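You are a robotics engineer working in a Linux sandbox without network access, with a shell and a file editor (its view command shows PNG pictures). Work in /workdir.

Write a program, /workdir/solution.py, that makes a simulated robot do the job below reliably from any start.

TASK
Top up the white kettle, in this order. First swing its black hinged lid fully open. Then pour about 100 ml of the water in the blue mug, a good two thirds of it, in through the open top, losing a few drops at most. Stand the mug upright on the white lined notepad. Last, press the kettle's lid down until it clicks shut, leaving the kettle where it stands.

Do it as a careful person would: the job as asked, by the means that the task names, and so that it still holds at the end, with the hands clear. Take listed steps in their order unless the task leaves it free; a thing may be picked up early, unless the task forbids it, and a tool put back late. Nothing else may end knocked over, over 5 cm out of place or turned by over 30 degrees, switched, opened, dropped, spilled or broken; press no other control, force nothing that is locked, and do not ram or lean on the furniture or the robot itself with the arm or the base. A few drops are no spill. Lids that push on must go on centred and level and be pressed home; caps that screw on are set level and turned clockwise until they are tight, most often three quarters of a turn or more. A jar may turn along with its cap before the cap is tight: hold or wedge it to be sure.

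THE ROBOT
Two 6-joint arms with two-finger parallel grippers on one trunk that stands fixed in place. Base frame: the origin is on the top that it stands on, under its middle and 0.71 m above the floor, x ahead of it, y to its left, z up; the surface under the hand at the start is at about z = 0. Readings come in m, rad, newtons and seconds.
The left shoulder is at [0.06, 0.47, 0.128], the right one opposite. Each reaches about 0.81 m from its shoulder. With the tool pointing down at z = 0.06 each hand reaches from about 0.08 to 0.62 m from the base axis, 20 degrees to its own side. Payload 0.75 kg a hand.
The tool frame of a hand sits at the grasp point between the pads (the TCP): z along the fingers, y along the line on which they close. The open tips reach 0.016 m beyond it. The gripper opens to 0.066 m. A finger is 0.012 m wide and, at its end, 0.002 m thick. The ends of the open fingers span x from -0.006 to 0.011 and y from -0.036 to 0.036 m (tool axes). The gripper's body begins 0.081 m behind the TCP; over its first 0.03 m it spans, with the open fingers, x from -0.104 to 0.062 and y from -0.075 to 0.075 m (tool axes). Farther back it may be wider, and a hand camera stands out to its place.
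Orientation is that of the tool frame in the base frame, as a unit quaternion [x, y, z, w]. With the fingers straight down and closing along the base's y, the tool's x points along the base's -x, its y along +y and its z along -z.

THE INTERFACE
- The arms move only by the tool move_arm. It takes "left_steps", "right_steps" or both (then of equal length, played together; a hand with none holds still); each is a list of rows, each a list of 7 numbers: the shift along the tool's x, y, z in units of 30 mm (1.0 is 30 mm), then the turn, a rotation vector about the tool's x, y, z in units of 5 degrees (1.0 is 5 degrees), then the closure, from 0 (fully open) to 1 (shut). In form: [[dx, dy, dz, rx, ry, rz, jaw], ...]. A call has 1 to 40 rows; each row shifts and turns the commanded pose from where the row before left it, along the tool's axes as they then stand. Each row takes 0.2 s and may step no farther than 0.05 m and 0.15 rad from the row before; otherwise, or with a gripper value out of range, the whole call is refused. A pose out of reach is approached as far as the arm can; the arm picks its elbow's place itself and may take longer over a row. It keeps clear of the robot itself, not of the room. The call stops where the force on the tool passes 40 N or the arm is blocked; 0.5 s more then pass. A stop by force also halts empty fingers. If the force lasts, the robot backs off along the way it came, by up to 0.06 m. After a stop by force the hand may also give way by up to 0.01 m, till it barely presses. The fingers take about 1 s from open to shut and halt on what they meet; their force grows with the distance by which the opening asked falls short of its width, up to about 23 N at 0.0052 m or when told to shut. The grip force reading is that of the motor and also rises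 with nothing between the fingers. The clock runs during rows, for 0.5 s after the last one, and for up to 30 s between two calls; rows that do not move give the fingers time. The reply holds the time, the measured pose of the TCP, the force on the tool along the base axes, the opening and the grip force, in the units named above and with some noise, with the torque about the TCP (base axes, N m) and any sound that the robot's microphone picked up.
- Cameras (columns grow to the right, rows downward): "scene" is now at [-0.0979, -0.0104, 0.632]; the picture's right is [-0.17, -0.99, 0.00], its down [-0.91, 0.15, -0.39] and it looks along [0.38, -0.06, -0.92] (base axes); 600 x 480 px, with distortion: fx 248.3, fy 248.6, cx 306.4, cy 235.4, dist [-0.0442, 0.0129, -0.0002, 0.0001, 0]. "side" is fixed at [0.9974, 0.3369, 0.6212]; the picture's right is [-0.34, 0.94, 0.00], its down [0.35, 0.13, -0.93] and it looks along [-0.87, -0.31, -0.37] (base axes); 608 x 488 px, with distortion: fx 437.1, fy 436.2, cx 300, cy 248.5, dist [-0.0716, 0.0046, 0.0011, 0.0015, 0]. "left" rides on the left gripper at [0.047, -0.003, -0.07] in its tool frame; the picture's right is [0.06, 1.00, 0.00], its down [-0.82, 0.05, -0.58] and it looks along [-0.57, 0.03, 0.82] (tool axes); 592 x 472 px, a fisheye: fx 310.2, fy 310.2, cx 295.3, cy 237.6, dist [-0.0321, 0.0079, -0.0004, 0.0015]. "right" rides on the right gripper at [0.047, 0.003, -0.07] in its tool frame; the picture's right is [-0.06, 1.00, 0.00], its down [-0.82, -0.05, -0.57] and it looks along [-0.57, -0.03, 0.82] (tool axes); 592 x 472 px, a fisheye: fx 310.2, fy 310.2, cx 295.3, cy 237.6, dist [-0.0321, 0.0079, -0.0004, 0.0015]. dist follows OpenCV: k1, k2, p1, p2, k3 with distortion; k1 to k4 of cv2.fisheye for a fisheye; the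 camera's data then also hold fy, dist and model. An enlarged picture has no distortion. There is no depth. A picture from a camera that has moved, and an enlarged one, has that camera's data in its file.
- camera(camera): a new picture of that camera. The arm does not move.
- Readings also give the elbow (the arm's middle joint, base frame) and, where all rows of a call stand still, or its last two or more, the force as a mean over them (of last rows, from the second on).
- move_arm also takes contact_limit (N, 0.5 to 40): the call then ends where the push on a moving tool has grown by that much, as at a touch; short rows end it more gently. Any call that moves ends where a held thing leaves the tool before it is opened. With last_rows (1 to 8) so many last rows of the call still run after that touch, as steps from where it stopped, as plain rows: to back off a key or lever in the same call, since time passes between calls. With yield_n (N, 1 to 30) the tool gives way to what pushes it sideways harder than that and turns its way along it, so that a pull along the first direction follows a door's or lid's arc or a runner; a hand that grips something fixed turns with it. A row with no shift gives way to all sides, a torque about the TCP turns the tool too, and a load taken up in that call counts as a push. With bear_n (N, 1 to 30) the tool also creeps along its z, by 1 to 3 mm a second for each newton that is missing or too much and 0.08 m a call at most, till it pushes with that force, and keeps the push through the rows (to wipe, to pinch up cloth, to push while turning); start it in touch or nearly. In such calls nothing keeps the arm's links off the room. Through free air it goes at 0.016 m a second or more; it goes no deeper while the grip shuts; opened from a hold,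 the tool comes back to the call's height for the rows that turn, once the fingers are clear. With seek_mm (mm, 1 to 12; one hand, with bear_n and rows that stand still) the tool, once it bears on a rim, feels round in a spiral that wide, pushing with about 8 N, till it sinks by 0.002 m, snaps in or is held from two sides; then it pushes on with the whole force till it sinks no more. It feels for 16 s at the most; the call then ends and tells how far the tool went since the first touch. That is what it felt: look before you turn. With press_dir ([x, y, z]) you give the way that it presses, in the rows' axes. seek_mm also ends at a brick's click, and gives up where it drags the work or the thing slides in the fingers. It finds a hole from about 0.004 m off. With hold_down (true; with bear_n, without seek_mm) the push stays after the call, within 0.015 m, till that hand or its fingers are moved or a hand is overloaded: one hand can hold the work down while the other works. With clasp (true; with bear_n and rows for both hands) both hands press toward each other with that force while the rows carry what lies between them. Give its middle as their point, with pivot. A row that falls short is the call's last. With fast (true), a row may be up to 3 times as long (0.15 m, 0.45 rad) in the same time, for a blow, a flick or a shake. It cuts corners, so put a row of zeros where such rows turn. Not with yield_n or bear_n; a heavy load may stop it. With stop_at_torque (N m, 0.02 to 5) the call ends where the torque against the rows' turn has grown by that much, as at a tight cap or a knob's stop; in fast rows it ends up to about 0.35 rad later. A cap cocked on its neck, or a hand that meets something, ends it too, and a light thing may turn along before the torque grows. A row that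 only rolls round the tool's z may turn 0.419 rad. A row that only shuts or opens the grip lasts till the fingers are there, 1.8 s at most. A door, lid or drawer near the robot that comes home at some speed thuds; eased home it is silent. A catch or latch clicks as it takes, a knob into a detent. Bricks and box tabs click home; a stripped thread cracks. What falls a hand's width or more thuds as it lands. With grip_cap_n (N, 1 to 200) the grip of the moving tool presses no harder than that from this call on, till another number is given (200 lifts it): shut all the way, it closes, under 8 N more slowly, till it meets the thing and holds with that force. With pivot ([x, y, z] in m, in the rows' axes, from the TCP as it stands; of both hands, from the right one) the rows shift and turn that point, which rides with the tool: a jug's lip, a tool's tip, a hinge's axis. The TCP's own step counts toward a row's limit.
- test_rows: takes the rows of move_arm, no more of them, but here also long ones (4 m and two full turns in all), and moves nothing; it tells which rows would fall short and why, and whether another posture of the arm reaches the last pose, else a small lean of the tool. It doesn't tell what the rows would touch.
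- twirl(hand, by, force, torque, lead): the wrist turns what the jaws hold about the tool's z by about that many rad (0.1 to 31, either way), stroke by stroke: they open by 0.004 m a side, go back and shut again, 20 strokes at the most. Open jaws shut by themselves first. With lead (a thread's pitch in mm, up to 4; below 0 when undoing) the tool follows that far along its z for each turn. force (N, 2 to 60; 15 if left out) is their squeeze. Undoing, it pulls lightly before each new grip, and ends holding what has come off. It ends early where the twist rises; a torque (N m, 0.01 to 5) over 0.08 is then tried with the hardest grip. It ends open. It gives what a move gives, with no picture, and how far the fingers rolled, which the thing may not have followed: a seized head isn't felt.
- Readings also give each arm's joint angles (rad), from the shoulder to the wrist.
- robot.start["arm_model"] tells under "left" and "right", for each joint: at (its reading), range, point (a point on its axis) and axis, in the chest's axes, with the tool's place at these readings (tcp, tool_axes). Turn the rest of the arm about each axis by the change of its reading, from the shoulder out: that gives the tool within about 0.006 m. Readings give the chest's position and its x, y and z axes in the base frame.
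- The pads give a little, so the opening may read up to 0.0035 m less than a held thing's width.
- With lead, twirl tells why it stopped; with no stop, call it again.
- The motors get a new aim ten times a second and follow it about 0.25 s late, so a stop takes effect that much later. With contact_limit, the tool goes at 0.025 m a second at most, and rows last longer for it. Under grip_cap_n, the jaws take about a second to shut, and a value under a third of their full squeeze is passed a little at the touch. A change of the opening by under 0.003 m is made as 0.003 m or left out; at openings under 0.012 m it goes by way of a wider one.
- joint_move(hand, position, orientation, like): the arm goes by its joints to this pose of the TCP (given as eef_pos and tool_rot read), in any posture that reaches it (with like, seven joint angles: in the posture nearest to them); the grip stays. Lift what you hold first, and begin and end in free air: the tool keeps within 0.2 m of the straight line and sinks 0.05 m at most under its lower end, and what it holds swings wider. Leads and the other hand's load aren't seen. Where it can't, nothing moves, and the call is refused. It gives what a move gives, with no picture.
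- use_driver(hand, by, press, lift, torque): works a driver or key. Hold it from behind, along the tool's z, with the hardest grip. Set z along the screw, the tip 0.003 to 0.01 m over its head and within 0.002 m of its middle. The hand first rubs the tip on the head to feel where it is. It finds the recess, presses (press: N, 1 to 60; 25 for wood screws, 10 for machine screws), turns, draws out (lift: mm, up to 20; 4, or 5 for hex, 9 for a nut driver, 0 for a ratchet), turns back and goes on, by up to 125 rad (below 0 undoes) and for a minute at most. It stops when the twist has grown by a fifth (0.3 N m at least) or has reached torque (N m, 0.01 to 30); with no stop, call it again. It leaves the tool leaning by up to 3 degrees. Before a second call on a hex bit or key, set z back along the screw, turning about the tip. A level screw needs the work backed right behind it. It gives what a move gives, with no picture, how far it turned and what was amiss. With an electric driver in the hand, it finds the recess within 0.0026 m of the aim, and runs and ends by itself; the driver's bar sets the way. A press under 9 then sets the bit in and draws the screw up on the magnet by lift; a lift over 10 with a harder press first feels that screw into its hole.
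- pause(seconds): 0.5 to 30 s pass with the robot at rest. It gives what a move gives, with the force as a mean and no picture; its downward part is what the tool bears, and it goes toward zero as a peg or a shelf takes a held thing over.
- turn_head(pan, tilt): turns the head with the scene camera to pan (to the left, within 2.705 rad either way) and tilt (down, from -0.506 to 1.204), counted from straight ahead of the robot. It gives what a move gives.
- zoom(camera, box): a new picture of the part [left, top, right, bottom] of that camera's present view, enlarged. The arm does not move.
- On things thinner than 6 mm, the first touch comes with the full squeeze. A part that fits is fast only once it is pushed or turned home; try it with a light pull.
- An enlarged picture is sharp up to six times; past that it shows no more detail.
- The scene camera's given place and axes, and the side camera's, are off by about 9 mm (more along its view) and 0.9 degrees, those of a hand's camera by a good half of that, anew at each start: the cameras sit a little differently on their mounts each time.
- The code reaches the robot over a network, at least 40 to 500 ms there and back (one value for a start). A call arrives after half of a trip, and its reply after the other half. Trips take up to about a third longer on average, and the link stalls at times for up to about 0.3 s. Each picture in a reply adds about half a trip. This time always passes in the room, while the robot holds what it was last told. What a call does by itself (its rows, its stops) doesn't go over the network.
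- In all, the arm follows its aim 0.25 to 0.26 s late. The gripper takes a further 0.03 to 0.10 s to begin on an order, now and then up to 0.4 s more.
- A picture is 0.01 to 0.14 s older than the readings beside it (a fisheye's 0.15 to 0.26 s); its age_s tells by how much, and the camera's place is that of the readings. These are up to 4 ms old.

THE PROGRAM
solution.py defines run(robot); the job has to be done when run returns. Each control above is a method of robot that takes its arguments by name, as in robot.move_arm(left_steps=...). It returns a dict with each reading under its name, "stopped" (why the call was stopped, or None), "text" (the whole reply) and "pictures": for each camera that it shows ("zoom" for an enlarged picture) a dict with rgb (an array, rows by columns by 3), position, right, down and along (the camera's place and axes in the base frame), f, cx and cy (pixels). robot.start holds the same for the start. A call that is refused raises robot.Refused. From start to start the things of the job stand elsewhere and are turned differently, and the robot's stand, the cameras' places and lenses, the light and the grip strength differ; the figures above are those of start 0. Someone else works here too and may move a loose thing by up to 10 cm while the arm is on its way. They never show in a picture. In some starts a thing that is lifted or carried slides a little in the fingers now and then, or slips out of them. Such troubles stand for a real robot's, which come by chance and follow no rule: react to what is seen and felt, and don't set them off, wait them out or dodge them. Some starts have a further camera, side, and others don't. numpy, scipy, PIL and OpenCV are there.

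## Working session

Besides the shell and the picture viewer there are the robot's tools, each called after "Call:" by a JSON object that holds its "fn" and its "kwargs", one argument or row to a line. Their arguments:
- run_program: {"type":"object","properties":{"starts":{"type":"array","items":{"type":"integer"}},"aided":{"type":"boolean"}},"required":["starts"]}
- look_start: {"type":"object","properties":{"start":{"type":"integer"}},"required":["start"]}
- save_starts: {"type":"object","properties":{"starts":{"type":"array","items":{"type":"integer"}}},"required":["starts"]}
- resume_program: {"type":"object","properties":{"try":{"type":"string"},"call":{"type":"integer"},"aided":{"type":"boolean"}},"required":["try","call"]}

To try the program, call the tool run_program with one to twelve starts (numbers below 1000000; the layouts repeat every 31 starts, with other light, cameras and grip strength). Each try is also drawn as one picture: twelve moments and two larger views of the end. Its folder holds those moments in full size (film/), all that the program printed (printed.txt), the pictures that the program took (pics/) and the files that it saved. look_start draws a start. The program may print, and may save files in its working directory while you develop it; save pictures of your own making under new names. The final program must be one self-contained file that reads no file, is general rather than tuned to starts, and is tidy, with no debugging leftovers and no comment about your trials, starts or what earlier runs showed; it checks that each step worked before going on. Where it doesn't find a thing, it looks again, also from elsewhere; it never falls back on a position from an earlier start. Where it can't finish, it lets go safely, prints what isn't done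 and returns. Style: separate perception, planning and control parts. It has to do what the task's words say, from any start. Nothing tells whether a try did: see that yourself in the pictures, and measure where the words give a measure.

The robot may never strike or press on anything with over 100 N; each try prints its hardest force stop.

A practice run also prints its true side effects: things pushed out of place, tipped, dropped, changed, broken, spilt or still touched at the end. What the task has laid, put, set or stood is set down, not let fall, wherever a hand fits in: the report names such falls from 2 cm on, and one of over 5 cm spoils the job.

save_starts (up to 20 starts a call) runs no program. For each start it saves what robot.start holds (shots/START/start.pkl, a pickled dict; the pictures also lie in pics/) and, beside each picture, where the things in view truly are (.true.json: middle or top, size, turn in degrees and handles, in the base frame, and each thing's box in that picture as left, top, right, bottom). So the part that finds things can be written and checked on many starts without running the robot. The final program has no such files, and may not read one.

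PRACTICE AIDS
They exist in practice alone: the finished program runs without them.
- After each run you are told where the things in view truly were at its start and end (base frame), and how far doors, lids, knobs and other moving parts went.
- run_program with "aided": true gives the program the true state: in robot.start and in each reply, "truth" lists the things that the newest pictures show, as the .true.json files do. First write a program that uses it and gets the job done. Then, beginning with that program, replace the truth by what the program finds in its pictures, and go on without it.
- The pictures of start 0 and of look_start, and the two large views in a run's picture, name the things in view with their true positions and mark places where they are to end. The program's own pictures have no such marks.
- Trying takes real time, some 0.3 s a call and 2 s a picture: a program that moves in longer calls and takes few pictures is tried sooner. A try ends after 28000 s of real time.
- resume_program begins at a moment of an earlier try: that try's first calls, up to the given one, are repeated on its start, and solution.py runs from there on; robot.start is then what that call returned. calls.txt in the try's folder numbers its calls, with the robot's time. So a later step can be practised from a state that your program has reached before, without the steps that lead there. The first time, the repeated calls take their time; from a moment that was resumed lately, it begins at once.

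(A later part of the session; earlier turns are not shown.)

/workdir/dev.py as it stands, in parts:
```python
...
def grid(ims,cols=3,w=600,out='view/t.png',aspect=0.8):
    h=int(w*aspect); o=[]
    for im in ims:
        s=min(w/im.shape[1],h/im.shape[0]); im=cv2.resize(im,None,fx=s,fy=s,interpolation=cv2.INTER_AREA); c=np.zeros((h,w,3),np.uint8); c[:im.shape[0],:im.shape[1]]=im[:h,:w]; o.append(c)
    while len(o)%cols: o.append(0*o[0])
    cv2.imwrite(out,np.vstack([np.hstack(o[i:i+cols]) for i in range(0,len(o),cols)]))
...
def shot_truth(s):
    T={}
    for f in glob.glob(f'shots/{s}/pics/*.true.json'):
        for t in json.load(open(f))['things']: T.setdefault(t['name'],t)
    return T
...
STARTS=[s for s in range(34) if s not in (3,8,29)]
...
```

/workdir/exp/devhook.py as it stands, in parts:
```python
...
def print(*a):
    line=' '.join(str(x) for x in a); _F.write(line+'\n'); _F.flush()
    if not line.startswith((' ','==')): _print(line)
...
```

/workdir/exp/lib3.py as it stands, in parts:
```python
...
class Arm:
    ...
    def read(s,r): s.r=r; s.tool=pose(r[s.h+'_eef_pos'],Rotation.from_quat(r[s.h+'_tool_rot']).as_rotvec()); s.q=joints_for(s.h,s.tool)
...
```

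```bash
cd /workdir; cat src/c_outlines.py src/d_survey.py src/d_water.py
```

```text
# =====================================================================================
# Perception: the outlines of the things. A shape turns an eye's place into Edges.
# =====================================================================================

FINGER_HULL = np.array([(0, 0, 0.016), (0.011, 0, 0.016), (0.0095, 0.003, 0.016), (0.016, 0.017, -0.015),
                        (0.022, 0.04, -0.033), (0.03, 0.045, -0.05), (0.03, 0, -0.05), (-0.03, 0, -0.058),
                        (-0.03, 0.045, -0.058), (-0.017, 0.002, -0.03)])


def all_round(count):
    return np.linspace(0, 2 * np.pi, count, endpoint=False)


def hoops(*rings):
    """Points on level rings, each given by its radius and height."""
    return np.concatenate([radius * heading(all_round(16)) + height * Z for radius, height in rings])


MUG_HULLS = [hoops((0.038, 0), (0.04, MUG_HEIGHT)), np.r_[MUG_HANDLE * [1.1, 1, 1] + 0.009 * Y, MUG_HANDLE * [1.1, 1, 1] - 0.009 * Y]]


def kettle_hulls(lid_angle):
    handle = kettle_handle_line() * [1.1, 1, 1.06]
    return [np.r_[hoops((0.079, 0), (0.059, KETTLE_HEIGHT)), [(-0.08, 0, KETTLE_HEIGHT)]],
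            np.r_[handle + 0.012 * Y, handle - 0.012 * Y], carry(lid_at(lid_angle), hoops((0.058, 0.195), (0.03, 0.225)))]


def mirrored(points, gap):
    """Points of a finger, for both fingers."""
    return [(points + Y * gap / 2) * [1, side, 1] for side in (1, -1)]


def finger_shape(gap):
    lines = [((0.0095, 0.002, 0.016), (0.0157, 0.0154, -0.015), 14, X + Z),
             ((0, 0, 0.016), (-0.0171, 0.0047, -0.03), 16, -Y), ((0.011, 0, 0.016), (0, 0, 0.016), 4, -Y)]

    def shape(eye):
        edges = Edges(eye)
        for first, last, count, side in lines:
            for line, flip in zip(mirrored(np.linspace(first, last, count + 2)[1:-1], gap), (1, -1)):
                edges.add(DARK, line, line[-1] - line[0], side * [1, flip, 1])
        return edges

    return shape


def mug_shape(eye):
    edges, near = Edges(eye), bearing(eye)
    handle, squeeze = between(MUG_HANDLE, 2), np.array([1, HANDLE_SECTION[0] / HANDLE_SECTION[1], 1])

    def beside_handle(points, normals):
        beside = points + 0.001 * normals
        misses = np.cross((handle[:, None] - beside) * squeeze, unit((eye - beside) * squeeze))
        return np.linalg.norm(misses, axis=-1).min(0) > HANDLE_SECTION[0]

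    close = np.linalg.norm(eye - MUG_HEIGHT * Z) < 0.14
    rim, outside = all_round(100 if close else 60), radius_of(eye) / (0.0369 + 0.022 * eye[2])
    edges.add_arc(BLUE, 0.0374, MUG_HEIGHT, rim, side=(-1, 0))
    if close:
        edges.add_arc(BLUE, 0.0382, MUG_HEIGHT - 0.001, rim[outside * np.cos(rim - near) < 0.9], tube=0.001, keep=beside_handle)
    if outside > 1.1:
        z = np.linspace(0.012, 0.088, 16)
        for side in (1, -1):
            edges.add(BLUE, z[:, None] * Z, Z, heading(near + side * np.pi / 2), 0.0369 + 0.022 * z, beside_handle)
        front = np.linspace(-0.8, 0.8, 20) * np.arccos(0.037 / radius_of(eye))
        edges.add_arc(BLUE, 0.034, 0.0057, near + front, side=(1, -1), tube=0.003, keep=beside_handle)

    def beside_all(points, normals):
        rays = edges.rays(points, np.arange(-0.12, 0.12, 0.004))
        return beside_handle(points, normals) & ((radius_of(rays) > 0.041) | (np.abs(rays[..., 2] - 0.0475) > 0.049)).all(0)

    tangent = np.gradient(handle, axis=0)[2:-2]
    across = unit(np.cross(tangent, (eye - handle[2:-2]) * squeeze)) / squeeze * HANDLE_SECTION[0]
    for side in (across, -across):
        edges.add(BLUE, handle[2:-2] + side, tangent, side, keep=beside_all, handle=True)
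    return edges


def kettle_handle_line():
    bend = np.linspace(0, np.pi / 2, 5)
    line = np.r_[np.linspace([0.069, 0.179], [0.0934, 0.179], 3, endpoint=False),
                 [0.0934, 0.1523] + 0.0267 * np.c_[np.sin(bend), np.cos(bend)],
                 np.linspace([0.1201, 0.1523], [0.1248, 0.0759], 9)[1:-1],
                 [0.0908, 0.0759] + 0.034 * np.c_[np.cos(bend), -np.sin(bend)], [[0.086, 0.0419]]]
    return np.insert(line, 1, 0, axis=1)


def kettle_shape(lid_angle, body=True):
    """The black parts of the kettle, with the lid at this angle; or of the lid alone."""
    lid, handle = lid_at(lid_angle), kettle_handle_line()

    def shape(eye):
        edges = Edges(eye)

        def against_light(points, normals, margin=0.0025, mouth_is_dark=True):
            """Whether the edge is in sight, with nothing black beside it."""
            beside = points + margin * normals
            rays = edges.rays(beside, np.arange(-0.15, 0.15, 0.0025))
            dark = ((from_lid(carry(inverse(lid), rays)) < 0) | (from_kettle_handle(rays) < 0)).any(0)
            if mouth_is_dark and eye[2] > KETTLE_HEIGHT + 0.001:
                hit = beside + (eye - beside) * (0.195 - beside[:, 2:]) / (eye[2] - beside[:, 2:])
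                dark |= (radius_of(hit) < 0.054) | (radius_of(hit + 0.05 * X) < 0.025)
            return ~dark & (from_kettle_body(edges.rays(points, np.arange(0.008, 0.2, 0.004))) > -0.002).all(0)

        rim = np.linspace(-2.33, 2.33, 50)
        edges.add_arc(DARK, 0.055, 0.1982, rim, tube=0.0035, frame=lid, keep=against_light)
        edges.add_arc(DARK, 0.038, 0.2069, all_round(20), (0.2, 1), frame=lid, keep=against_light)
        edges.add_arc(DARK, 0.006, 0.2213, all_round(16), (1, 0.5), 0.0055, lid @ pose(-0.015 * X), against_light)
        if lid_angle > 0.5:
            edges.add_arc(DARK, 0.053, 0.1937, rim[::2], (1, -1), frame=lid, keep=against_light)
            cut = carry(lid, np.linspace([-0.0435, -0.033, 0.2], [-0.0435, 0.033, 0.2], 10))
            edges.add(DARK, cut, Y, -lid[:3, 0], keep=against_light)
        if not body:
            return edges
        rise = unit(eye - KETTLE_HEIGHT * Z)[2]
        if rise > 0.3:
            turns = all_round(64)
            spout = 0.0201 * np.exp(-(np.abs(turns - np.pi) / 0.309) ** 1.91)
            mouth = heading(turns) * (0.0552 + spout)[:, None] + 0.1954 * Z
            edges.add(DARK, mouth, np.roll(mouth, -1, 0) - np.roll(mouth, 1, 0), heading(turns),
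                      keep=lambda p, n: against_light(p, n, mouth_is_dark=False) & ((p[:, 0] < -0.046) | (lid_angle > 0.5)))
        edges.add_handle(DARK, handle, np.linspace(0.0115, 0.0105, len(handle)), lambda p, n: against_light(p, n, 0.005))
        if unit(eye - 0.077 * heading(bearing(eye)))[2] < 0.93:
            front = bearing(eye) + np.linspace(-1.1, 1.1, 20)
            edges.add_arc(DARK, 0.076, 0.001, front, (1, -1), keep=against_light)
            edges.add_arc(DARK, 0.0775, 0.0186, front, (-1, 1), keep=against_light)
        return edges

    return shape


def pad_shape(eye):
    """The edges of the top sheet, which is lighter than what lies round it."""
    edges = Edges(eye)
    corners = np.array([(1, 1, 2), (-1, 1, 2), (-1, -1, 2), (1, -1, 2)]) * PAD_SIZE / 2
    for first, last in zip(corners, np.roll(corners, 1, 0)):
        edges.add(DARK, np.linspace(first, last, 24)[2:-2], last - first, -(first + last) * [1, 1, 0])
    return edges


# =====================================================================================
# Perception: the survey, a Kalman filter over the robot's own errors and the things' places
# =====================================================================================

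MIDDLE = {"kettle": 0.17 * Z, "mug": 0.07 * Z, "pad": 0.01 * Z}  # of what pictures show of each thing


def spread_of(metres, degrees):
    return np.r_[np.broadcast_to(metres, 3), np.broadcast_to(degrees, 3) * DEG]


def on_table(metres, degrees):
    """The doubt about a thing that stands upright at a known height."""
    return spread_of([metres, metres, 0], [0, 0, degrees])


class Survey:
    """The joints read with offsets, and the arms' stands and the cameras sit a little off.

    Every fitted outline tells something about these errors as well as about the thing."""

    def __init__(self, start):
        self.slots, self.anchors = {}, {}
        self.state, self.jitter, self.doubt = np.zeros(0), np.zeros(0), np.zeros((0, 0))
        self.read, self.gap, self.mounts = {}, {}, {}
        self.holder, self.lid, self.clicked = None, 0.0, False
        self.take_readings(start)
        self.forget("scene", spread_of([0.007, 0.007, 0.012], 0.7), spread_of(0.0005, 0.05))
        for hand in HANDS:
            self.forget((hand, "joints"), np.array([1.2, 0.5, 0.5, 2.5, 2.5, 2.5]) * DEG, np.repeat([0.1, 0.15], 3) * DEG)
            self.forget((hand, "stand"), [0.01, 0.01, 0.001], np.full(3, 0.0002))
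            self.forget((hand, "mount"), spread_of(0.005, 0.45), spread_of(0.0003, 0.1))
            self.mounts[hand] = inverse(tool_at(SHOULDER[hand], self.read[hand])) @ View(start["pictures"][hand]).pose

    def take_readings(self, reply):
        for hand in HANDS:
            tool = pose(reply[hand + "_eef_pos"], Rotation.from_quat(reply[hand + "_tool_rot"]).as_rotvec())
            self.read[hand], self.gap[hand] = joints_for(SHOULDER[hand], tool), reply[hand + "_finger_gap"]
        self.clicked |= any(line.startswith("heard") and "click" in line for line in reply.get("text", "").splitlines())

    def forget(self, name, spread, jitter):
        """Starts a block of the state afresh. Jitter is the part that differs from picture to picture."""
        if name not in self.slots:
            size = len(spread)
            self.slots[name] = slice(len(self.state), len(self.state) + size)
            self.state, self.jitter, self.doubt = (np.pad(a, (0, size)) for a in (self.state, self.jitter, self.doubt))
        slot = self.slots[name]
        self.state[slot], self.jitter[slot], self.doubt[slot], self.doubt[:, slot] = 0, jitter, 0, 0
        self.loosen(name, spread)

    def loosen(self, name, spread):
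        self.doubt[self.slots[name], self.slots[name]] += np.diag(np.square(spread))

    def put(self, name, anchor, spread):
        """Supposes a thing at this pose: in the base frame or, for the held mug, in the tool's."""
        self.anchors[name] = anchor
        self.forget(name, spread, spread_of(0.0005, 0.4))

    def part(self, name, state=None):
        return (self.state if state is None else state)[..., self.slots[name]]

    def shoulder(self, hand, state=None):
        return SHOULDER[hand] + self.part((hand, "stand"), state)

    def joints(self, hand):
        return self.read[hand] + self.part((hand, "joints"))

    def tool(self, hand, state=None, read=None):
        read = self.read[hand] if read is None else read
        return tool_at(self.shoulder(hand, state), read + self.part((hand, "joints"), state))

    def mount(self, hand, state=None):
        return self.mounts[hand] @ stepped(self.part((hand, "mount"), state))

    def place(self, name, state=None):
        own = self.anchors[name] @ pose(MIDDLE[name]) @ stepped(self.part(name, state)) @ pose(-MIDDLE[name])
        return self.tool(self.holder, state) @ own if name == "mug" and self.holder else own

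    def grip(self):
        """The pose of the tool in the frame of the mug that it holds."""
        return inverse(self.place("mug")) @ self.tool(self.holder)

    def take_mug(self, hand):
        self.put("mug", inverse(self.tool(hand)) @ self.place("mug"), spread_of(0.003, 3))
        self.holder = hand

    def allow_slip(self):
        """The pinched wall may have slid along the fingers, round the mug's axis, or swung between the pads."""
        grip = self.grip()
        slips = [pose(0.004 * grip[:3, 2]), spin(Z, 4 * DEG), spin(grip[:3, 1], 4 * DEG, carry(grip, 0.005 * Z))]
        steps = difference(pose(MIDDLE["mug"]), np.array(slips) @ pose(MIDDLE["mug"]))
        self.doubt[self.slots["mug"], self.slots["mug"]] += steps.T @ steps
        self.loosen("mug", spread_of(0.0002, 0.2))

    def leave_mug(self, height):
        self.put("mug", standing(self.place("mug"), height), on_table(0.006, 4))
        self.holder = None

    def shape(self, name):
        return {"kettle": kettle_shape(self.lid), "mug": mug_shape, "pad": pad_shape}[name]

    def view(self, camera, picture):
        """Wraps a picture; its camera's pose becomes a function of the state."""
        view = View(picture)
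        given, view.name = view.pose, camera
        if camera == "scene":
            view.camera = lambda state: given @ stepped(self.part("scene", state))
        else:
            self.read[camera] = read = joints_for(SHOULDER[camera], given @ inverse(self.mounts[camera]))
            view.camera = lambda state: self.tool(camera, state, read) @ self.mount(camera, state)
        view.pose = view.camera(self.state)
        return view

    def mask(self, view, name):
        """Marks what stands between the camera and the named thing."""
        view.pose = view.camera(self.state)
        view.uncover()
        for hand in HANDS:
            if view.name == hand:
                for finger in mirrored(FINGER_HULL, self.gap[hand]):
                    view.hide(carry(self.tool(hand), finger))
            elif view.name == "scene":
                view.hide_balls(arm_balls(self.shoulder(hand), self.joints(hand), finger_balls(self.gap[hand])))
        away = {other: np.linalg.norm(carry(self.place(other), MIDDLE[other]) - view.eye) for other in self.anchors}
        for other, hulls in (("mug", MUG_HULLS), ("kettle", kettle_hulls(self.lid))):
            in_front = name in ("pad", "table") or away.get(other, 0) < away.get(name, 0) or (other == "mug" and self.holder)
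            if other in away and other != name and in_front:
                for hull in hulls:
                    view.hide(carry(self.place(other), hull))

    def fit(self, view, shape, place):
        """Fits a shape whose pose is a function of the state. Returns the fit and a call that adopts it."""
        view.pose = view.camera(self.state)
        guess, trials = place(self.state), self.state + 1e-5 * np.eye(len(self.state))
        slope = difference(guess, view.pose @ inverse(view.camera(trials)) @ place(trials)).T / 1e-5
        doubt = slope @ (self.doubt + np.diag(self.jitter**2)) @ slope.T
        fit = fit_shape(view, shape, guess, doubt)

        def adopt():
            gain = self.doubt @ slope.T @ np.linalg.inv(doubt)
            self.state = self.state + gain @ difference(guess, fit.pose)
            self.doubt = self.doubt - gain @ (doubt - fit.doubt) @ gain.T
            view.pose = view.camera(self.state)

        return fit, adopt

    def observe_fingers(self, view):
        """Learns where a hand's camera sits from the outline of its own fingers."""
        fit, adopt = self.fit(view, finger_shape(self.gap[view.name]), lambda state: self.tool(view.name, state))
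        if fit.good:
            adopt()

    def observe(self, view, name):
        """Learns from a picture of a thing. Tells whether the thing is about where it was supposed."""
        self.mask(view, name)
        self.last, adopt = self.fit(view, self.shape(name), lambda state: self.place(name, state))
        if self.last.good:
            adopt()
        return self.last.good

    def observe_loosely(self, view, name):
        """The same for a thing that may have been nudged."""
        before = self.snapshot()
        self.loosen(name, on_table(0.008, 5))
        if not self.observe(view, name):
            self.restore(before)
            return False
        return True

    def find(self, view, name, spots, lids=None):
        """Seeks a standing thing on these spots, however it is turned. Tells whether it is there."""
        before, best = self.snapshot(), (0.0, None, None)
        self.anchors.pop(name, None)
        self.mask(view, name)
        for self.lid in lids or [self.lid]:
            for place in likely_places(view, self.shape(name), spots):
                self.put(name, place, on_table(0.015, 9))
                fit, _ = self.fit(view, self.shape(name), lambda state: self.place(name, state))
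                score = fit.good * contrast(view, edges_for(view, self.shape(name), fit.pose), fit.pose, 0.003)
                if score > best[0]:
                    best = (score, standing(fit.pose, place[2, 3]), self.lid)
        if best[1] is not None:
            self.lid = best[2]
            self.put(name, best[1], on_table(0.03, 9))
            if self.observe(view, name):
                return True
        self.restore(before)
        return False

    def snapshot(self):
        return {key: copy.copy(value) for key, value in vars(self).items()}

    def restore(self, snapshot):
        vars(self).update(snapshot)


# =====================================================================================
# Perception: the water in the mug, the lid's angle and bare spots on the table
# =====================================================================================

MUG_FLOOR = 0.007


def bore(height):
    """The mug's inner radius."""
    return 0.0328 + 0.022 * height


def water_below(level, tilt=0.0):
    """The ml under a plane that meets the mug's wall at this level on the side that it tilts to."""
    heights = np.linspace(MUG_FLOOR, level, 200)
    radius = bore(heights)
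    chord = np.clip((bore(level) - (level - heights) / np.tan(tilt + 1e-9)) / radius, -1, 1)
    return 1e6 * (level - MUG_FLOOR) * np.mean(radius**2 * (np.arccos(chord) - chord * np.sqrt(1 - chord**2)))


def tilt_holding(ml):
    """The tilt at which the mug holds just this much."""
    tilts = np.linspace(88, 20, 69) * DEG
    return np.interp(ml, [water_below(MUG_HEIGHT, tilt) for tilt in tilts], tilts)


def water_seen(view, mug):
    """The ml in a nearly upright mug, or None. Its inner wall looks bluer under the waterline."""
    eye, up = carry(inverse(mug), view.eye), mug[2, :3]
    out = heading(bearing(eye) + np.pi + np.linspace(-1.2, 1.2, 90))
    levels = np.arange(MUG_FLOOR, 0.072, 0.00025)[:, None]
    heights = levels - bore(levels) * (out @ up) / up[2]
    wall = bore(heights)[..., None] * out + heights[..., None] * Z
    pixels = view.project(carry(mug, wall))
    through = wall + (eye - wall) * ((MUG_HEIGHT - heights) / (eye[2] - heights))[..., None]
    shown = view.shows(pixels) & (radius_of(through) < 0.033)
    blue, reach = uniform_filter1d(sample(view.channels[BLUE], pixels), 8, axis=0), 6
    both = shown[: -2 * reach] & shown[2 * reach:]
    steps = (np.clip(blue[: -2 * reach] - blue[2 * reach:], -1, 1) * both).sum(1) / (both.sum(1) + 3)
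    best = np.argmax(steps)
    if steps[best] < 0.08:
        return None
    weights = np.maximum(steps - 0.6 * steps[best], 0) * (np.abs(np.arange(len(steps)) - best) < 2 * reach)
    return water_below(np.average(levels[reach:-reach, 0], weights=weights))


def lid_angle_seen(views, kettle):
    """The angle at which the lid stands, 0 if it is down, or None if it is hidden.

    Only a raised lid's outline is sought, for the open mouth is as black as a shut lid."""
    angles, agreement = np.arange(60, 88, 2) * DEG, []
    for angle in angles:
        shape = kettle_shape(angle, body=False)
        step, shown = np.hstack([steps_across(view, edges_for(view, shape, kettle), kettle, 0.002) for view in views])
        agreement.append(step @ shown / (shown.sum() + 10))
    if max(agreement) > 0.4:
        return angles[np.argmax(agreement)]
    return 0.0 if shown.sum() > 25 else None


def clutter_on(view, spots):
    """How uneven the table looks round each spot; what is hidden counts as rather uneven."""
    patch = np.concatenate([radius * heading(all_round(24)) for radius in (0.015, 0.03, 0.045, 0.06)])
    pixels = view.project(spots[:, None] + patch)
    shown, uneven = view.shows(pixels), 0.0
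    for image in view.channels:
        values = sample(image, pixels)
        uneven = uneven + np.maximum(values - np.median(values[shown]), 0)
    return np.sort(np.where(shown, uneven, 1.0), 1)[:, -6:].mean(1)
```

```bash
cd /workdir; cat exp/t_clut.py; echo ------; cat exp/devhook.py; echo ------; cat exp/offline.py; echo -----; cat ed.py dev.py load.py showlog.py; ls runs | tail -30
```

```text
exec(open('load.py').read())
CELL=0.005; xs=np.arange(-0.2,0.8,CELL); ys=np.arange(-0.7,0.7,CELL)
G=np.stack(np.meshgrid(xs,ys,[0],indexing='ij'),-1)[:,:,0]
ims=[]
for f in sorted(glob.glob('runs/020*/log.pkl'))[:6]:
    L=pickle.load(open(f,'rb')); e=L[0]; v=View(e['pic']); v.pose=e['pose']
    pix=v.project(G); top=sample(v.rgb,pix); 
    un=0
    for im in v.channels:
        val=sample(im,pix); base=cv2.medianBlur(np.clip((val-np.median(val))*20+128,0,255).astype(np.uint8),41); base=(base-128.)/20+np.median(val)
        un=un+np.abs(val-base)
    a=cv2.resize(top[::-1,::-1,::-1],None,fx=2,fy=2); b=cv2.resize(cv2.applyColorMap(np.clip(un*128,0,255).astype(np.uint8),cv2.COLORMAP_JET)[::-1,::-1],None,fx=2,fy=2)
    ims+=[a,b]
grid(ims,4,450,aspect=0.72)
------


# ---------------- development hook ----------------
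import time as _time, pickle as _pickle
_print=print; _F=open('log.txt','w')
def print(*a):
    line=' '.join(str(x) for x in a); _F.write(line+'\n'); _F.flush()
    if not line.startswith((' ','==')): _print(line)
_LOG=[]; _T={}; _CLOCK=[0]; np.set_printoptions(suppress=True,linewidth=200)
def _fmt(d): return np.round(np.r_[d[:3]*1000,np.degrees(d[3:])],1)
class _Proxy:
    def __init__(s,r): s._r=r; s.start=r.start; s.Refused=r.Refused; s.n=0
    def __getattr__(s,k):
        def f(**kw):
            r=getattr(s._r,k)(**kw); s.n+=1; _CLOCK[0]=r.get('clock',_CLOCK[0]); _T['n']=s.n
            if r.get('pictures'): _T['truth']={t['name']:t for t in r.get('truth') or []}; _T['pic']=list(r['pictures'].values())[0]
            if 'left_contact_force' in r: _T['force']={h:r[h+'_contact_force'] for h in HANDS}
            for l in r['text'].splitlines():
                if l.startswith('heard') or 'short' in l or 'stopped' in l: print('     !',s.n,l[:200])
            return r
        return f
def _wrap(cls,name,post):
    f=getattr(cls,name)
    def g(s,*a,**k):
        out=f(s,*a,**k); post(s,out,*a,**k); return out
    setattr(cls,name,g)
def _obs(S,ok,view,name):
    f=S.last; T=_T.get('truth',{}); o=''; P=S.place(name)
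    t=T.get({'pad':'scribble pad'}.get(name,name))
    if t:
        o=f"err {np.round((carry(P,{'mug':[0.019,0,0.0475],'kettle':[0.028,0,0.098],'pad':[0,0,0.005]}[name])-t['centre'])*1000,1)} tilt {tilt_of(P)/DEG:.1f}/{t['tilt']}"
        if name=='kettle' and 'kettle lid' in T: o+=f" yaw {wrap(bearing(P[:3,0])-t['yaw']*DEG)/DEG:.1f} lid {T['kettle lid']['now']} at {t['centre'][:2]} {t['yaw']}"
    if name=='mug' and S.holder: g=S.grip(); o+=f" grip r{radius_of(g[:3,3])*1000:.1f} z{g[2,3]*1000:.1f} lean{(np.pi-tilt_of(g))/DEG:.1f}"
    print(f"  {_T.get('n',0)} t{_CLOCK[0]:.0f} {view.name} {name} {'ok' if ok else 'NO'} {f.share:.2f} n{f.count} h{f.handle_share if f.handle_share is None else round(f.handle_share,2)} {o}")
    _LOG.append(dict(n=_T.get('n',0),cam=view.name,name=name,ok=ok,pose=view.pose,place=P,fit=f.pose,lid=S.lid,hidden=np.packbits(view.hidden>0),pic={k:v for k,v in _T.get('pic',{}).items()},truth=T,holder=S.holder,gap=dict(S.gap)))
_wrap(Survey,'observe',_obs)
def _mv(A,out,way,pace,touching=False):
    d=difference(tool_at(A.shoulder,np.reshape(way,(-1,6))[-1]),A.tool)
    if VERBOSE or np.linalg.norm(d[:3])>0.008: print(f"    {_T['n']} mv {A.hand[0]} {pace[0]} {'T' if touching else ''} {_fmt(d)}")
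_wrap(Arm,'move',_mv)
_MOVES=[]; _CK={}
def _mk_send(f):
    def g(A,rows,**o):
        aims=[A.aim]
        for r in rows[::-1]: aims.append(aims[-1]@inverse(pose(r[:3]*0.03,r[3:6]*5*DEG)))
        before=A.survey.read[A.hand].copy(); ok=False
        try: f(A,rows,**o); ok=True
        finally: _MOVES.append(dict(n=_T['n'],hand=A.hand,aims=joints_for(SHOULDER[A.hand],np.array(aims[::-1])),before=before,after=A.survey.read[A.hand].copy(),ok=ok,mug=A.holds_mug,gap=A.survey.gap[A.hand],touch=_T.get('touch',False),water=_T['job'].water,grip=A.survey.grip() if A.holds_mug else None,force=_T.get('force',{}).get(A.hand)))
    return g
Arm.send=_mk_send(Arm.send)
def _mk_move(f):
    def g(A,way,pace,touching=False):
        _T['touch']=touching; return f(A,way,pace,touching)
    return g
Arm.move=_mk_move(Arm.move)
def _checkpoint(job,name):
    _CK[_T.get('n',0)]=copy.deepcopy(dict(name=name,survey={k:v for k,v in vars(job.survey).items() if k!='last'},arms={h:{k:v for k,v in vars(a).items() if k not in('robot','survey')} for h,a in job.arms.items()},job={k:v for k,v in vars(job).items() if k not in('survey','eyes','arms')}))
def _resume(robot,run,n):
    import glob
    ck=_pickle.load(open(glob.glob(f'/workdir/runs/{run}*/ck.pkl')[0],'rb'))[n]; robot.n=n; _T['n']=n
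    job=Job.__new__(Job); vars(job).update(ck['job']); job.survey=Survey.__new__(Survey); vars(job.survey).update(ck['survey']); job.arms={}
    for h,v in ck['arms'].items(): a=job.arms[h]=Arm.__new__(Arm); vars(a).update(v,robot=robot,survey=job.survey)
    job.eyes=Eyes.__new__(Eyes); vars(job.eyes).update(robot=robot,survey=job.survey); job.eyes.look('scene'); _T['job']=job
    return job
_wrap(Arm,'set_fingers',lambda A,out,*a,**k:print('    fingers',A.hand,a,out))
for _n in ('water_seen','lid_angle_seen'):
    def _mk(f,n):
        def g(*a):
            o=f(*a); print('   ',n,o if n[0]=='w' or o is None else o/DEG); return o
        return g
    globals()[_n]=_mk(globals()[_n],_n)
def _announce(name):
    f=getattr(Job,name)
    def g(s,*a,**k):
        extra=''; _T['job']=s; _checkpoint(s,name)
        if name=='swing_lid': extra=str({k:round(v/DEG) for k,v in vars(a[1]).items()})
        if name=='tip': p=a[1]; extra=f'lip {wrap(p.lip)/DEG:.0f} askew {wrap(p.lip-bearing(s.survey.grip()[:3,3])-np.pi)/DEG:.0f} way {p.way/DEG:.0f} {p.short} {p.aside} to {a[2]/DEG:.1f}'
        print(f"== {name} @{_T.get('n',0)} {a[0].hand if a and isinstance(a[0],Arm) else ''} {extra} cpu {_time.process_time():.0f}"); o=f(s,*a,**k)
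        if name=='tip': print('   reached',round(s.tipped_to/DEG,2),'holds',round(water_below(MUG_HEIGHT,s.tipped_to),1))
        return o
    g.__name__=name; setattr(Job,name,g)
for _n in 'take_stock open_lid pour_water stand_mug shut_lid take_mug pass_mug set_down tip swing_lid let_go'.split(): _announce(_n)
_run=run
VERBOSE=True
def run(robot):
    try: _run(_Proxy(robot))
    finally:
        print('clock',_CLOCK[0],'cpu',_time.process_time()); _pickle.dump(_LOG,open('log.pkl','wb')); _pickle.dump(_MOVES,open('moves.pkl','wb')); _pickle.dump(_CK,open('ck.pkl','wb'))
------
"""The job's planning against an ideal robot and perfect sight."""
exec(open('load.py').read())
import sys
class FakeSurvey(Survey):
    def __init__(s,K,M,P):
        s.slots,s.anchors={},{}; s.state,s.jitter,s.doubt=np.zeros(0),np.zeros(0),np.zeros((0,0))
        s.read={h:REST.copy() for h in HANDS}; s.gap={h:OPEN for h in HANDS}; s.holder,s.lid,s.clicked=None,0.0,False; s.mounts={}
        for h,y in zip(HANDS,(-1,1)):
            for k,n in (('joints',6),('stand',3),('mount',6)): s.forget((h,k),np.full(n,1e-3),np.full(n,1e-3))
            ax=np.stack([unit(np.array([-0.06*y,1,0])),unit(np.array([-0.82,-0.05*y,-0.575])),unit(np.array([-0.57,-0.03*y,0.82]))],1)
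            s.mounts[h]=pose([0.047,0.003*y,-0.07],Rotation.from_matrix(ax).as_rotvec())
        for n,p in (('kettle',K),('mug',M),('pad',P)): s.put(n,p,on_table(0.001,1))
    def observe(s,*a): return True
    def find(s,*a): return True
    def mask(s,*a): pass
class FakeArm(Arm):
    def move(s,way,pace,touching=False):
        J=between(np.r_[[s.joints],np.reshape(way,(-1,6))],20); T=tool_at(s.shoulder,J); JOB.rows+=len(paced(T,pace))+3
        JOB.free=min(JOB.free,freedom(J).min())
        if pace in (BRISK,CARRYING): JOB.vias=max(JOB.vias,len(np.reshape(way,(-1,6)))-1)
        if s.holds_mug and touching and (T[-1]@inverse(s.survey.grip()))[2,3]<0.0: return
        s.survey.read[s.hand]=J[-1]
        if touching and not s.holds_mug and s.survey.lid==0 and JOB.poured: s.survey.clicked=True
    def send(s,*a,**k): pass
    def set_fingers(s,gap,force=200):
        s.gap=gap; s.survey.gap[s.hand]=gap or (0.023 if force==12 else 0.005); return s.survey.gap[s.hand]
class FakeEyes:
    def look(s,*a): return None
    close_up=aim_head=look
class FakeJob(Job):
    def __init__(s,K,M,P):
        global JOB; JOB=s; s.rows=0; s.free=9; s.vias=0; s.poured=False; s.picks=0; s.note=''
        s.survey=FakeSurvey(K,M,P); s.eyes=FakeEyes(); s.arms={h:FakeArm(None,s.survey,h) for h in HANDS}
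        s.vantages={h:[] for h in HANDS}; s.ways_out={}; s.water_at_first=s.water=s.tipped_to=None
    def see_lid(s,*v): return True
    def check_grip(s,arm): return None
    def tip(s,arm,pour,t):
        s.note+=f' pour{arm.hand[0]}{s.pour_plan(arm,s.survey.grip())[0]:.1f}'; Job.tip(s,arm,pour,t); s.poured=True
    def take_mug(s,*a): s.picks+=1; Job.take_mug(s,*a)
    def swing_lid(s,arm,sw,a): s.note+=f' lid{arm.hand[0]}({sw.turn/DEG:.0f},{sw.shut_lean/DEG:.0f},{sw.open_lean/DEG:.0f})'; Job.swing_lid(s,arm,sw,a)
water_seen=lambda *a: 36 if JOB.poured else 136
def clutter_on(view,spots): return np.where((np.abs(spots[:,1])>0.25)|(spots[:,0]<-0.03),1.0,0)
def layout(s):
    T=shot_truth(s); return [kettle_truth(T),standing(mug_truth(T['mug'])),pad_truth(T['scribble pad'])]
def trial(L,tag):
    j=FakeJob(*L); t=time.process_time(); res='ok'
    for st in (j.open_lid,j.pour_water,j.stand_mug,j.shut_lid,j.clear_away):
        try:
            import io,contextlib
            with contextlib.redirect_stdout(io.StringIO()): st()
        except Hitch as h: res=f'FAIL {st.__name__}: {h}'; break
    print(tag,res,f'picks {j.picks} t{j.rows*0.2:.0f} free {j.free:.2f} vias {j.vias} cpu {time.process_time()-t:.0f}',j.note,flush=True); return j
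if __name__=='__main__' and len(sys.argv)>1:
    part=int(sys.argv[1])
    for s in [s for s in STARTS if s<31][part::2]: trial(layout(s),s)
-----
import re
def sub(path,old,new):
    s=open(path).read(); assert s.count(old)==1,(path,old,s.count(old)); open(path,'w').write(s.replace(old,new))
def swap(path,name,new):
    """replace def name (top-level or method) by new text"""
    s=open(path).read(); m=re.search(r'^( *)(def|class) '+name+r'\b.*?\n(?=\n*(?:\Z|(?!\1 )[^\n]))',s,re.S|re.M); assert m,(path,name)
    open(path,'w').write(s[:m.start()]+new.strip('\n')+'\n'+s[m.end():])
import json,pickle,glob,os,sys,time
def pic(path):
    p=json.load(open(path[:-4]+'.json')); p['rgb']=cv2.imread(path)[...,::-1].copy(); return p
def draw(v,items,scale=1,gamma=0.7,text=None):
    im=(255*(v.rgb[...,::-1]/255.)**gamma).astype(np.uint8); im[v.hidden>0,2]=np.minimum(im[v.hidden>0,2].astype(int)+35,255); im=cv2.resize(im,None,fx=scale,fy=scale,interpolation=cv2.INTER_CUBIC)
    for i,P in enumerate(items):
        if isinstance(P,tuple): P=carry(P[1],edges_for(v,*P).point)
        uv=v.project(P) if np.shape(P)[-1]==3 else P
        for u in (np.reshape(uv,(-1,2))+0.5)*scale-0.5:
            if np.all(np.abs(u)<5000): cv2.circle(im,(int(u[0]*16),int(u[1]*16)),18,[(0,255,255),(0,0,255),(0,255,0),(255,0,255),(255,255,0)][i%5],-1,cv2.LINE_AA,4)
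    if text: cv2.putText(im,text,(5,22),0,0.7,(0,255,0),2)
    return im
def grid(ims,cols=3,w=600,out='view/t.png',aspect=0.8):
    h=int(w*aspect); o=[]
    for im in ims:
        s=min(w/im.shape[1],h/im.shape[0]); im=cv2.resize(im,None,fx=s,fy=s,interpolation=cv2.INTER_AREA); c=np.zeros((h,w,3),np.uint8); c[:im.shape[0],:im.shape[1]]=im[:h,:w]; o.append(c)
    while len(o)%cols: o.append(0*o[0])
    cv2.imwrite(out,np.vstack([np.hstack(o[i:i+cols]) for i in range(0,len(o),cols)]))
def mug_truth(t):
    a=np.radians(t['yaw']); c=np.array(t['centre'])-0.019*heading(a); return pose([c[0],c[1],max(0,t['foot_top_z'][0])],Z*a)
def kettle_truth(T):
    L=T['kettle lid']; k=T['kettle']; a=np.radians(k['yaw'])
    c=(np.array(L['pivot'])-0.0585*heading(a)+np.array(k['centre'])-0.028*heading(a))/2
    return pose([c[0],c[1],0],Z*a)
def pad_truth(t): return pose([t['centre'][0],t['centre'][1],0],Z*np.radians(t['yaw']))
def shot_truth(s):
    T={}
    for f in glob.glob(f'shots/{s}/pics/*.true.json'):
        for t in json.load(open(f))['things']: T.setdefault(t['name'],t)
    return T
def fmt(d): return np.round(np.r_[d[:3]*1000,np.degrees(d[3:])],1)
np.set_printoptions(suppress=True,linewidth=200)
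STARTS=[s for s in range(34) if s not in (3,8,29)]
def scatter(x,y,c=None,mark=None,title='',w=500,h=380):
    im=np.full((h,w,3),255,np.uint8); x0,x1,y0,y1=min(x),max(x),min(y),max(y); x1+=1e-9; y1+=1e-9
    P=lambda a,b:(int(40+(a-x0)/(x1-x0)*(w-55)),int(h-25-(b-y0)/(y1-y0)*(h-50)))
    for t in np.linspace(0,1,5):
        a,b=x0+t*(x1-x0),y0+t*(y1-y0); cv2.putText(im,f'{a:.3g}',(P(a,y0)[0]-18,h-6),0,0.4,(0,0,0)); cv2.putText(im,f'{b:.2g}',(0,P(x0,b)[1]),0,0.4,(0,0,0))
    if y0<0<y1: cv2.line(im,P(x0,0),P(x1,0),(200,200,200))
    for i in range(len(x)):
        k=0 if c is None else float(np.clip(c[i],-1,1)); col=(int(128-127*k),int(160*(1-abs(k))),int(128+127*k))
        cv2.drawMarker(im,P(x[i],y[i]),col,cv2.MARKER_TILTED_CROSS,8,1) if mark is not None and mark[i] else cv2.circle(im,P(x[i],y[i]),2,col,-1)
    cv2.putText(im,title,(50,15),0,0.5,(0,0,0)); return im
import glob as _g
for _f in sorted(_g.glob('/workdir/src/*.py'))+['/workdir/dev.py']: exec(compile(open(_f).read(),_f,'exec'))
import sys
exec(open('load.py').read())
run_=sys.argv[1]; L=pickle.load(open(glob.glob(f'runs/{run_}*/log.pkl')[0],'rb'))
sel=[int(a) for a in sys.argv[2].split(',')]; cols=int(sys.argv[3]) if len(sys.argv)>3 else 3; W=int(sys.argv[4]) if len(sys.argv)>4 else 600
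ims=[]
for e in L:
    if e['n'] in sel:
        v=View(e['pic']); v.pose=e['pose']; v.hidden=np.unpackbits(e['hidden'])[:v.hidden.size].reshape(v.hidden.shape).astype(np.float32)
        sh={'mug':mug_shape,'pad':pad_shape,'kettle':kettle_shape(e['lid'])}[e['name']]
        ims.append(draw(v,[(sh,e['place'] if e['ok'] else e['fit'])],scale=2,text=f"{e['n']} {e['name']} {e['ok']}"))
grid(ims,cols,W)
011_start0
012_start18
013_start0
013_start7
014_start0
015_start0
016_start0
017_start1
017_start15
017_start18
017_start21
017_start6
017_start9
018_start21
019_start10
019_start2
019_start4
019_start5
019_start7
019_start9
020_start10
020_start11
020_start12
020_start13
020_start14
020_start16
020_start17
020_start19
020_start20
020_start21
```

```bash
cd /workdir; export OMP_NUM_THREADS=1; cat > exp/t_names.py <<'E'
exec(open('load.py').read())
from collections import defaultdict
D=defaultdict(list)
for s in STARTS:
    for n,t in shot_truth(s).items(): D[n].append((s,t.get('size'),t.get('centre',t.get('top'))))
for n,v in D.items(): print(n,len(v),v[0][1],[np.round(a[2],2).tolist() for a in v[:4] if a[2] is not None])
ims=[cv2.imread(glob.glob(f'shots/{s}/pics/*scene.png')[0]) for s in STARTS[:12]]
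grid(ims,4,480)
E
python exp/t_names.py
```

```text
kettle lid 31 None [[0.21, 0.01, 0.2], [0.32, 0.02, 0.2], [0.32, 0.06, 0.2], [0.23, 0.01, 0.2]]
mug 31 [0.116, 0.078, 0.095] [[0.14, -0.24, 0.05], [0.06, -0.26, 0.05], [0.18, -0.32, 0.05], [0.02, -0.13, 0.05]]
kettle 31 [0.219, 0.156, 0.196] [[0.21, 0.04, 0.1], [0.31, -0.01, 0.1], [0.3, 0.05, 0.1], [0.25, -0.0, 0.1]]
scribble pad 31 [0.2, 0.14, 0.01] [[0.32, -0.27, 0.0], [0.26, -0.26, 0.0], [0.36, -0.26, 0.0], [0.22, -0.3, 0.0]]
wooden pen tray 25 [0.2, 0.11, 0.024] [[0.28, -0.5, 0.01], [0.28, -0.5, 0.01], [0.28, -0.45, 0.01], [0.28, -0.55, 0.01]]
frosted gel pen 30 [0.008, 0.008, 0.127] [[0.3, 0.43, 0.0], [0.3, 0.43, 0.0], [0.3, 0.43, 0.0], [0.3, 0.48, 0.0]]
grey twin-tip pen 17 [0.009, 0.009, 0.112] [[0.34, 0.51, 0.0], [0.34, 0.51, 0.0], [0.34, 0.51, 0.0], [0.34, 0.46, 0.0]]
black sign pen 17 [0.01, 0.01, 0.12] [[0.36, 0.49, 0.0], [0.36, 0.49, 0.0], [0.36, 0.49, 0.0], [0.36, 0.44, 0.0]]
broad pen nib 17 None [[0.28, 0.52, 0.0], [0.28, 0.52, 0.0], [0.28, 0.52, 0.0], [0.28, 0.47, 0.0]]
long double marker cap 17 [0.011, 0.012, 0.042] [[0.3, 0.53, 0.01], [0.3, 0.53, 0.01], [0.3, 0.53, 0.01], [0.3, 0.48, 0.01]]
peach gel pen 17 [0.009, 0.009, 0.118] [[0.35, 0.52, 0.0], [0.35, 0.52, 0.0], [0.35, 0.52, 0.0], [0.35, 0.46, 0.0]]
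thick black marker 17 [0.016, 0.016, 0.122] [[0.33, 0.55, 0.01], [0.33, 0.55, 0.01], [0.33, 0.55, 0.01], [0.33, 0.5, 0.01]]
white gel pen 22 [0.008, 0.008, 0.135] [[0.29, 0.41, 0.0], [0.29, 0.41, 0.0], [0.29, 0.41, 0.0], [0.29, 0.46, 0.0]]
grey twin marker 22 [0.009, 0.009, 0.101] [[0.32, 0.38, 0.01], [0.32, 0.38, 0.01], [0.32, 0.38, 0.01], [0.32, 0.43, 0.01]]
black double marker 17 [0.01, 0.01, 0.09] [[0.37, 0.52, 0.0], [0.37, 0.52, 0.0], [0.37, 0.52, 0.0], [0.37, 0.47, 0.0]]
white gel pen cap 21 [0.011, 0.009, 0.044] [[0.34, 0.41, 0.0], [0.34, 0.41, 0.0], [0.34, 0.41, 0.0], [0.34, 0.46, 0.0]]
black charcoal pencil 15 [0.008, 0.008, 0.139] [[0.31, 0.39, 0.0], [0.31, 0.44, 0.0], [0.31, 0.44, 0.0], [0.31, 0.44, 0.0]]
short grey twin marker cap 14 [0.009, 0.009, 0.027] [[0.26, 0.42, 0.01], [0.26, 0.42, 0.01], [0.26, 0.42, 0.01], [0.26, 0.42, 0.01]]
blue gel pen 14 [0.008, 0.008, 0.147] [[0.29, 0.41, 0.01], [0.29, 0.41, 0.01], [0.29, 0.41, 0.01], [0.29, 0.41, 0.01]]
long grey twin marker cap 14 [0.01, 0.011, 0.04] [[0.36, 0.43, 0.01], [0.36, 0.43, 0.01], [0.36, 0.43, 0.01], [0.36, 0.43, 0.01]]
red twin marker 14 [0.009, 0.009, 0.102] [[0.32, 0.43, 0.0], [0.32, 0.43, 0.0], [0.32, 0.43, 0.0], [0.32, 0.43, 0.0]]
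blue gel pen cap 14 [0.009, 0.01, 0.044] [[0.35, 0.42, 0.01], [0.35, 0.42, 0.01], [0.35, 0.42, 0.01], [0.35, 0.42, 0.01]]
red gel pen 14 [0.008, 0.008, 0.134] [[0.29, 0.42, 0.0], [0.29, 0.42, 0.0], [0.29, 0.42, 0.0], [0.29, 0.42, 0.0]]
black brush pen 9 [0.009, 0.009, 0.124] [[0.37, 0.48, 0.0], [0.37, 0.48, 0.0], [0.37, 0.48, 0.0], [0.37, 0.48, 0.0]]
olive gel pen 9 [0.008, 0.008, 0.134] [[0.33, 0.53, 0.0], [0.33, 0.53, 0.0], [0.33, 0.53, 0.0], [0.33, 0.53, 0.0]]
grey rollerball pen 9 [0.01, 0.01, 0.116] [[0.33, 0.56, 0.0], [0.33, 0.56, 0.0], [0.33, 0.56, 0.0], [0.33, 0.56, 0.0]]
pen holder 1 [0.076, 0.076, 0.102] [[0.48, 0.48, 0.05]]
aqua click pen 4 [0.009, 0.011, 0.105] [[0.4, 0.41, 0.0], [0.4, 0.51, 0.0], [0.4, 0.51, 0.0], [0.4, 0.51, 0.0]]
short red twin marker cap 2 [0.009, 0.009, 0.027] [[0.26, 0.43, 0.0], [0.26, 0.43, 0.0]]
```

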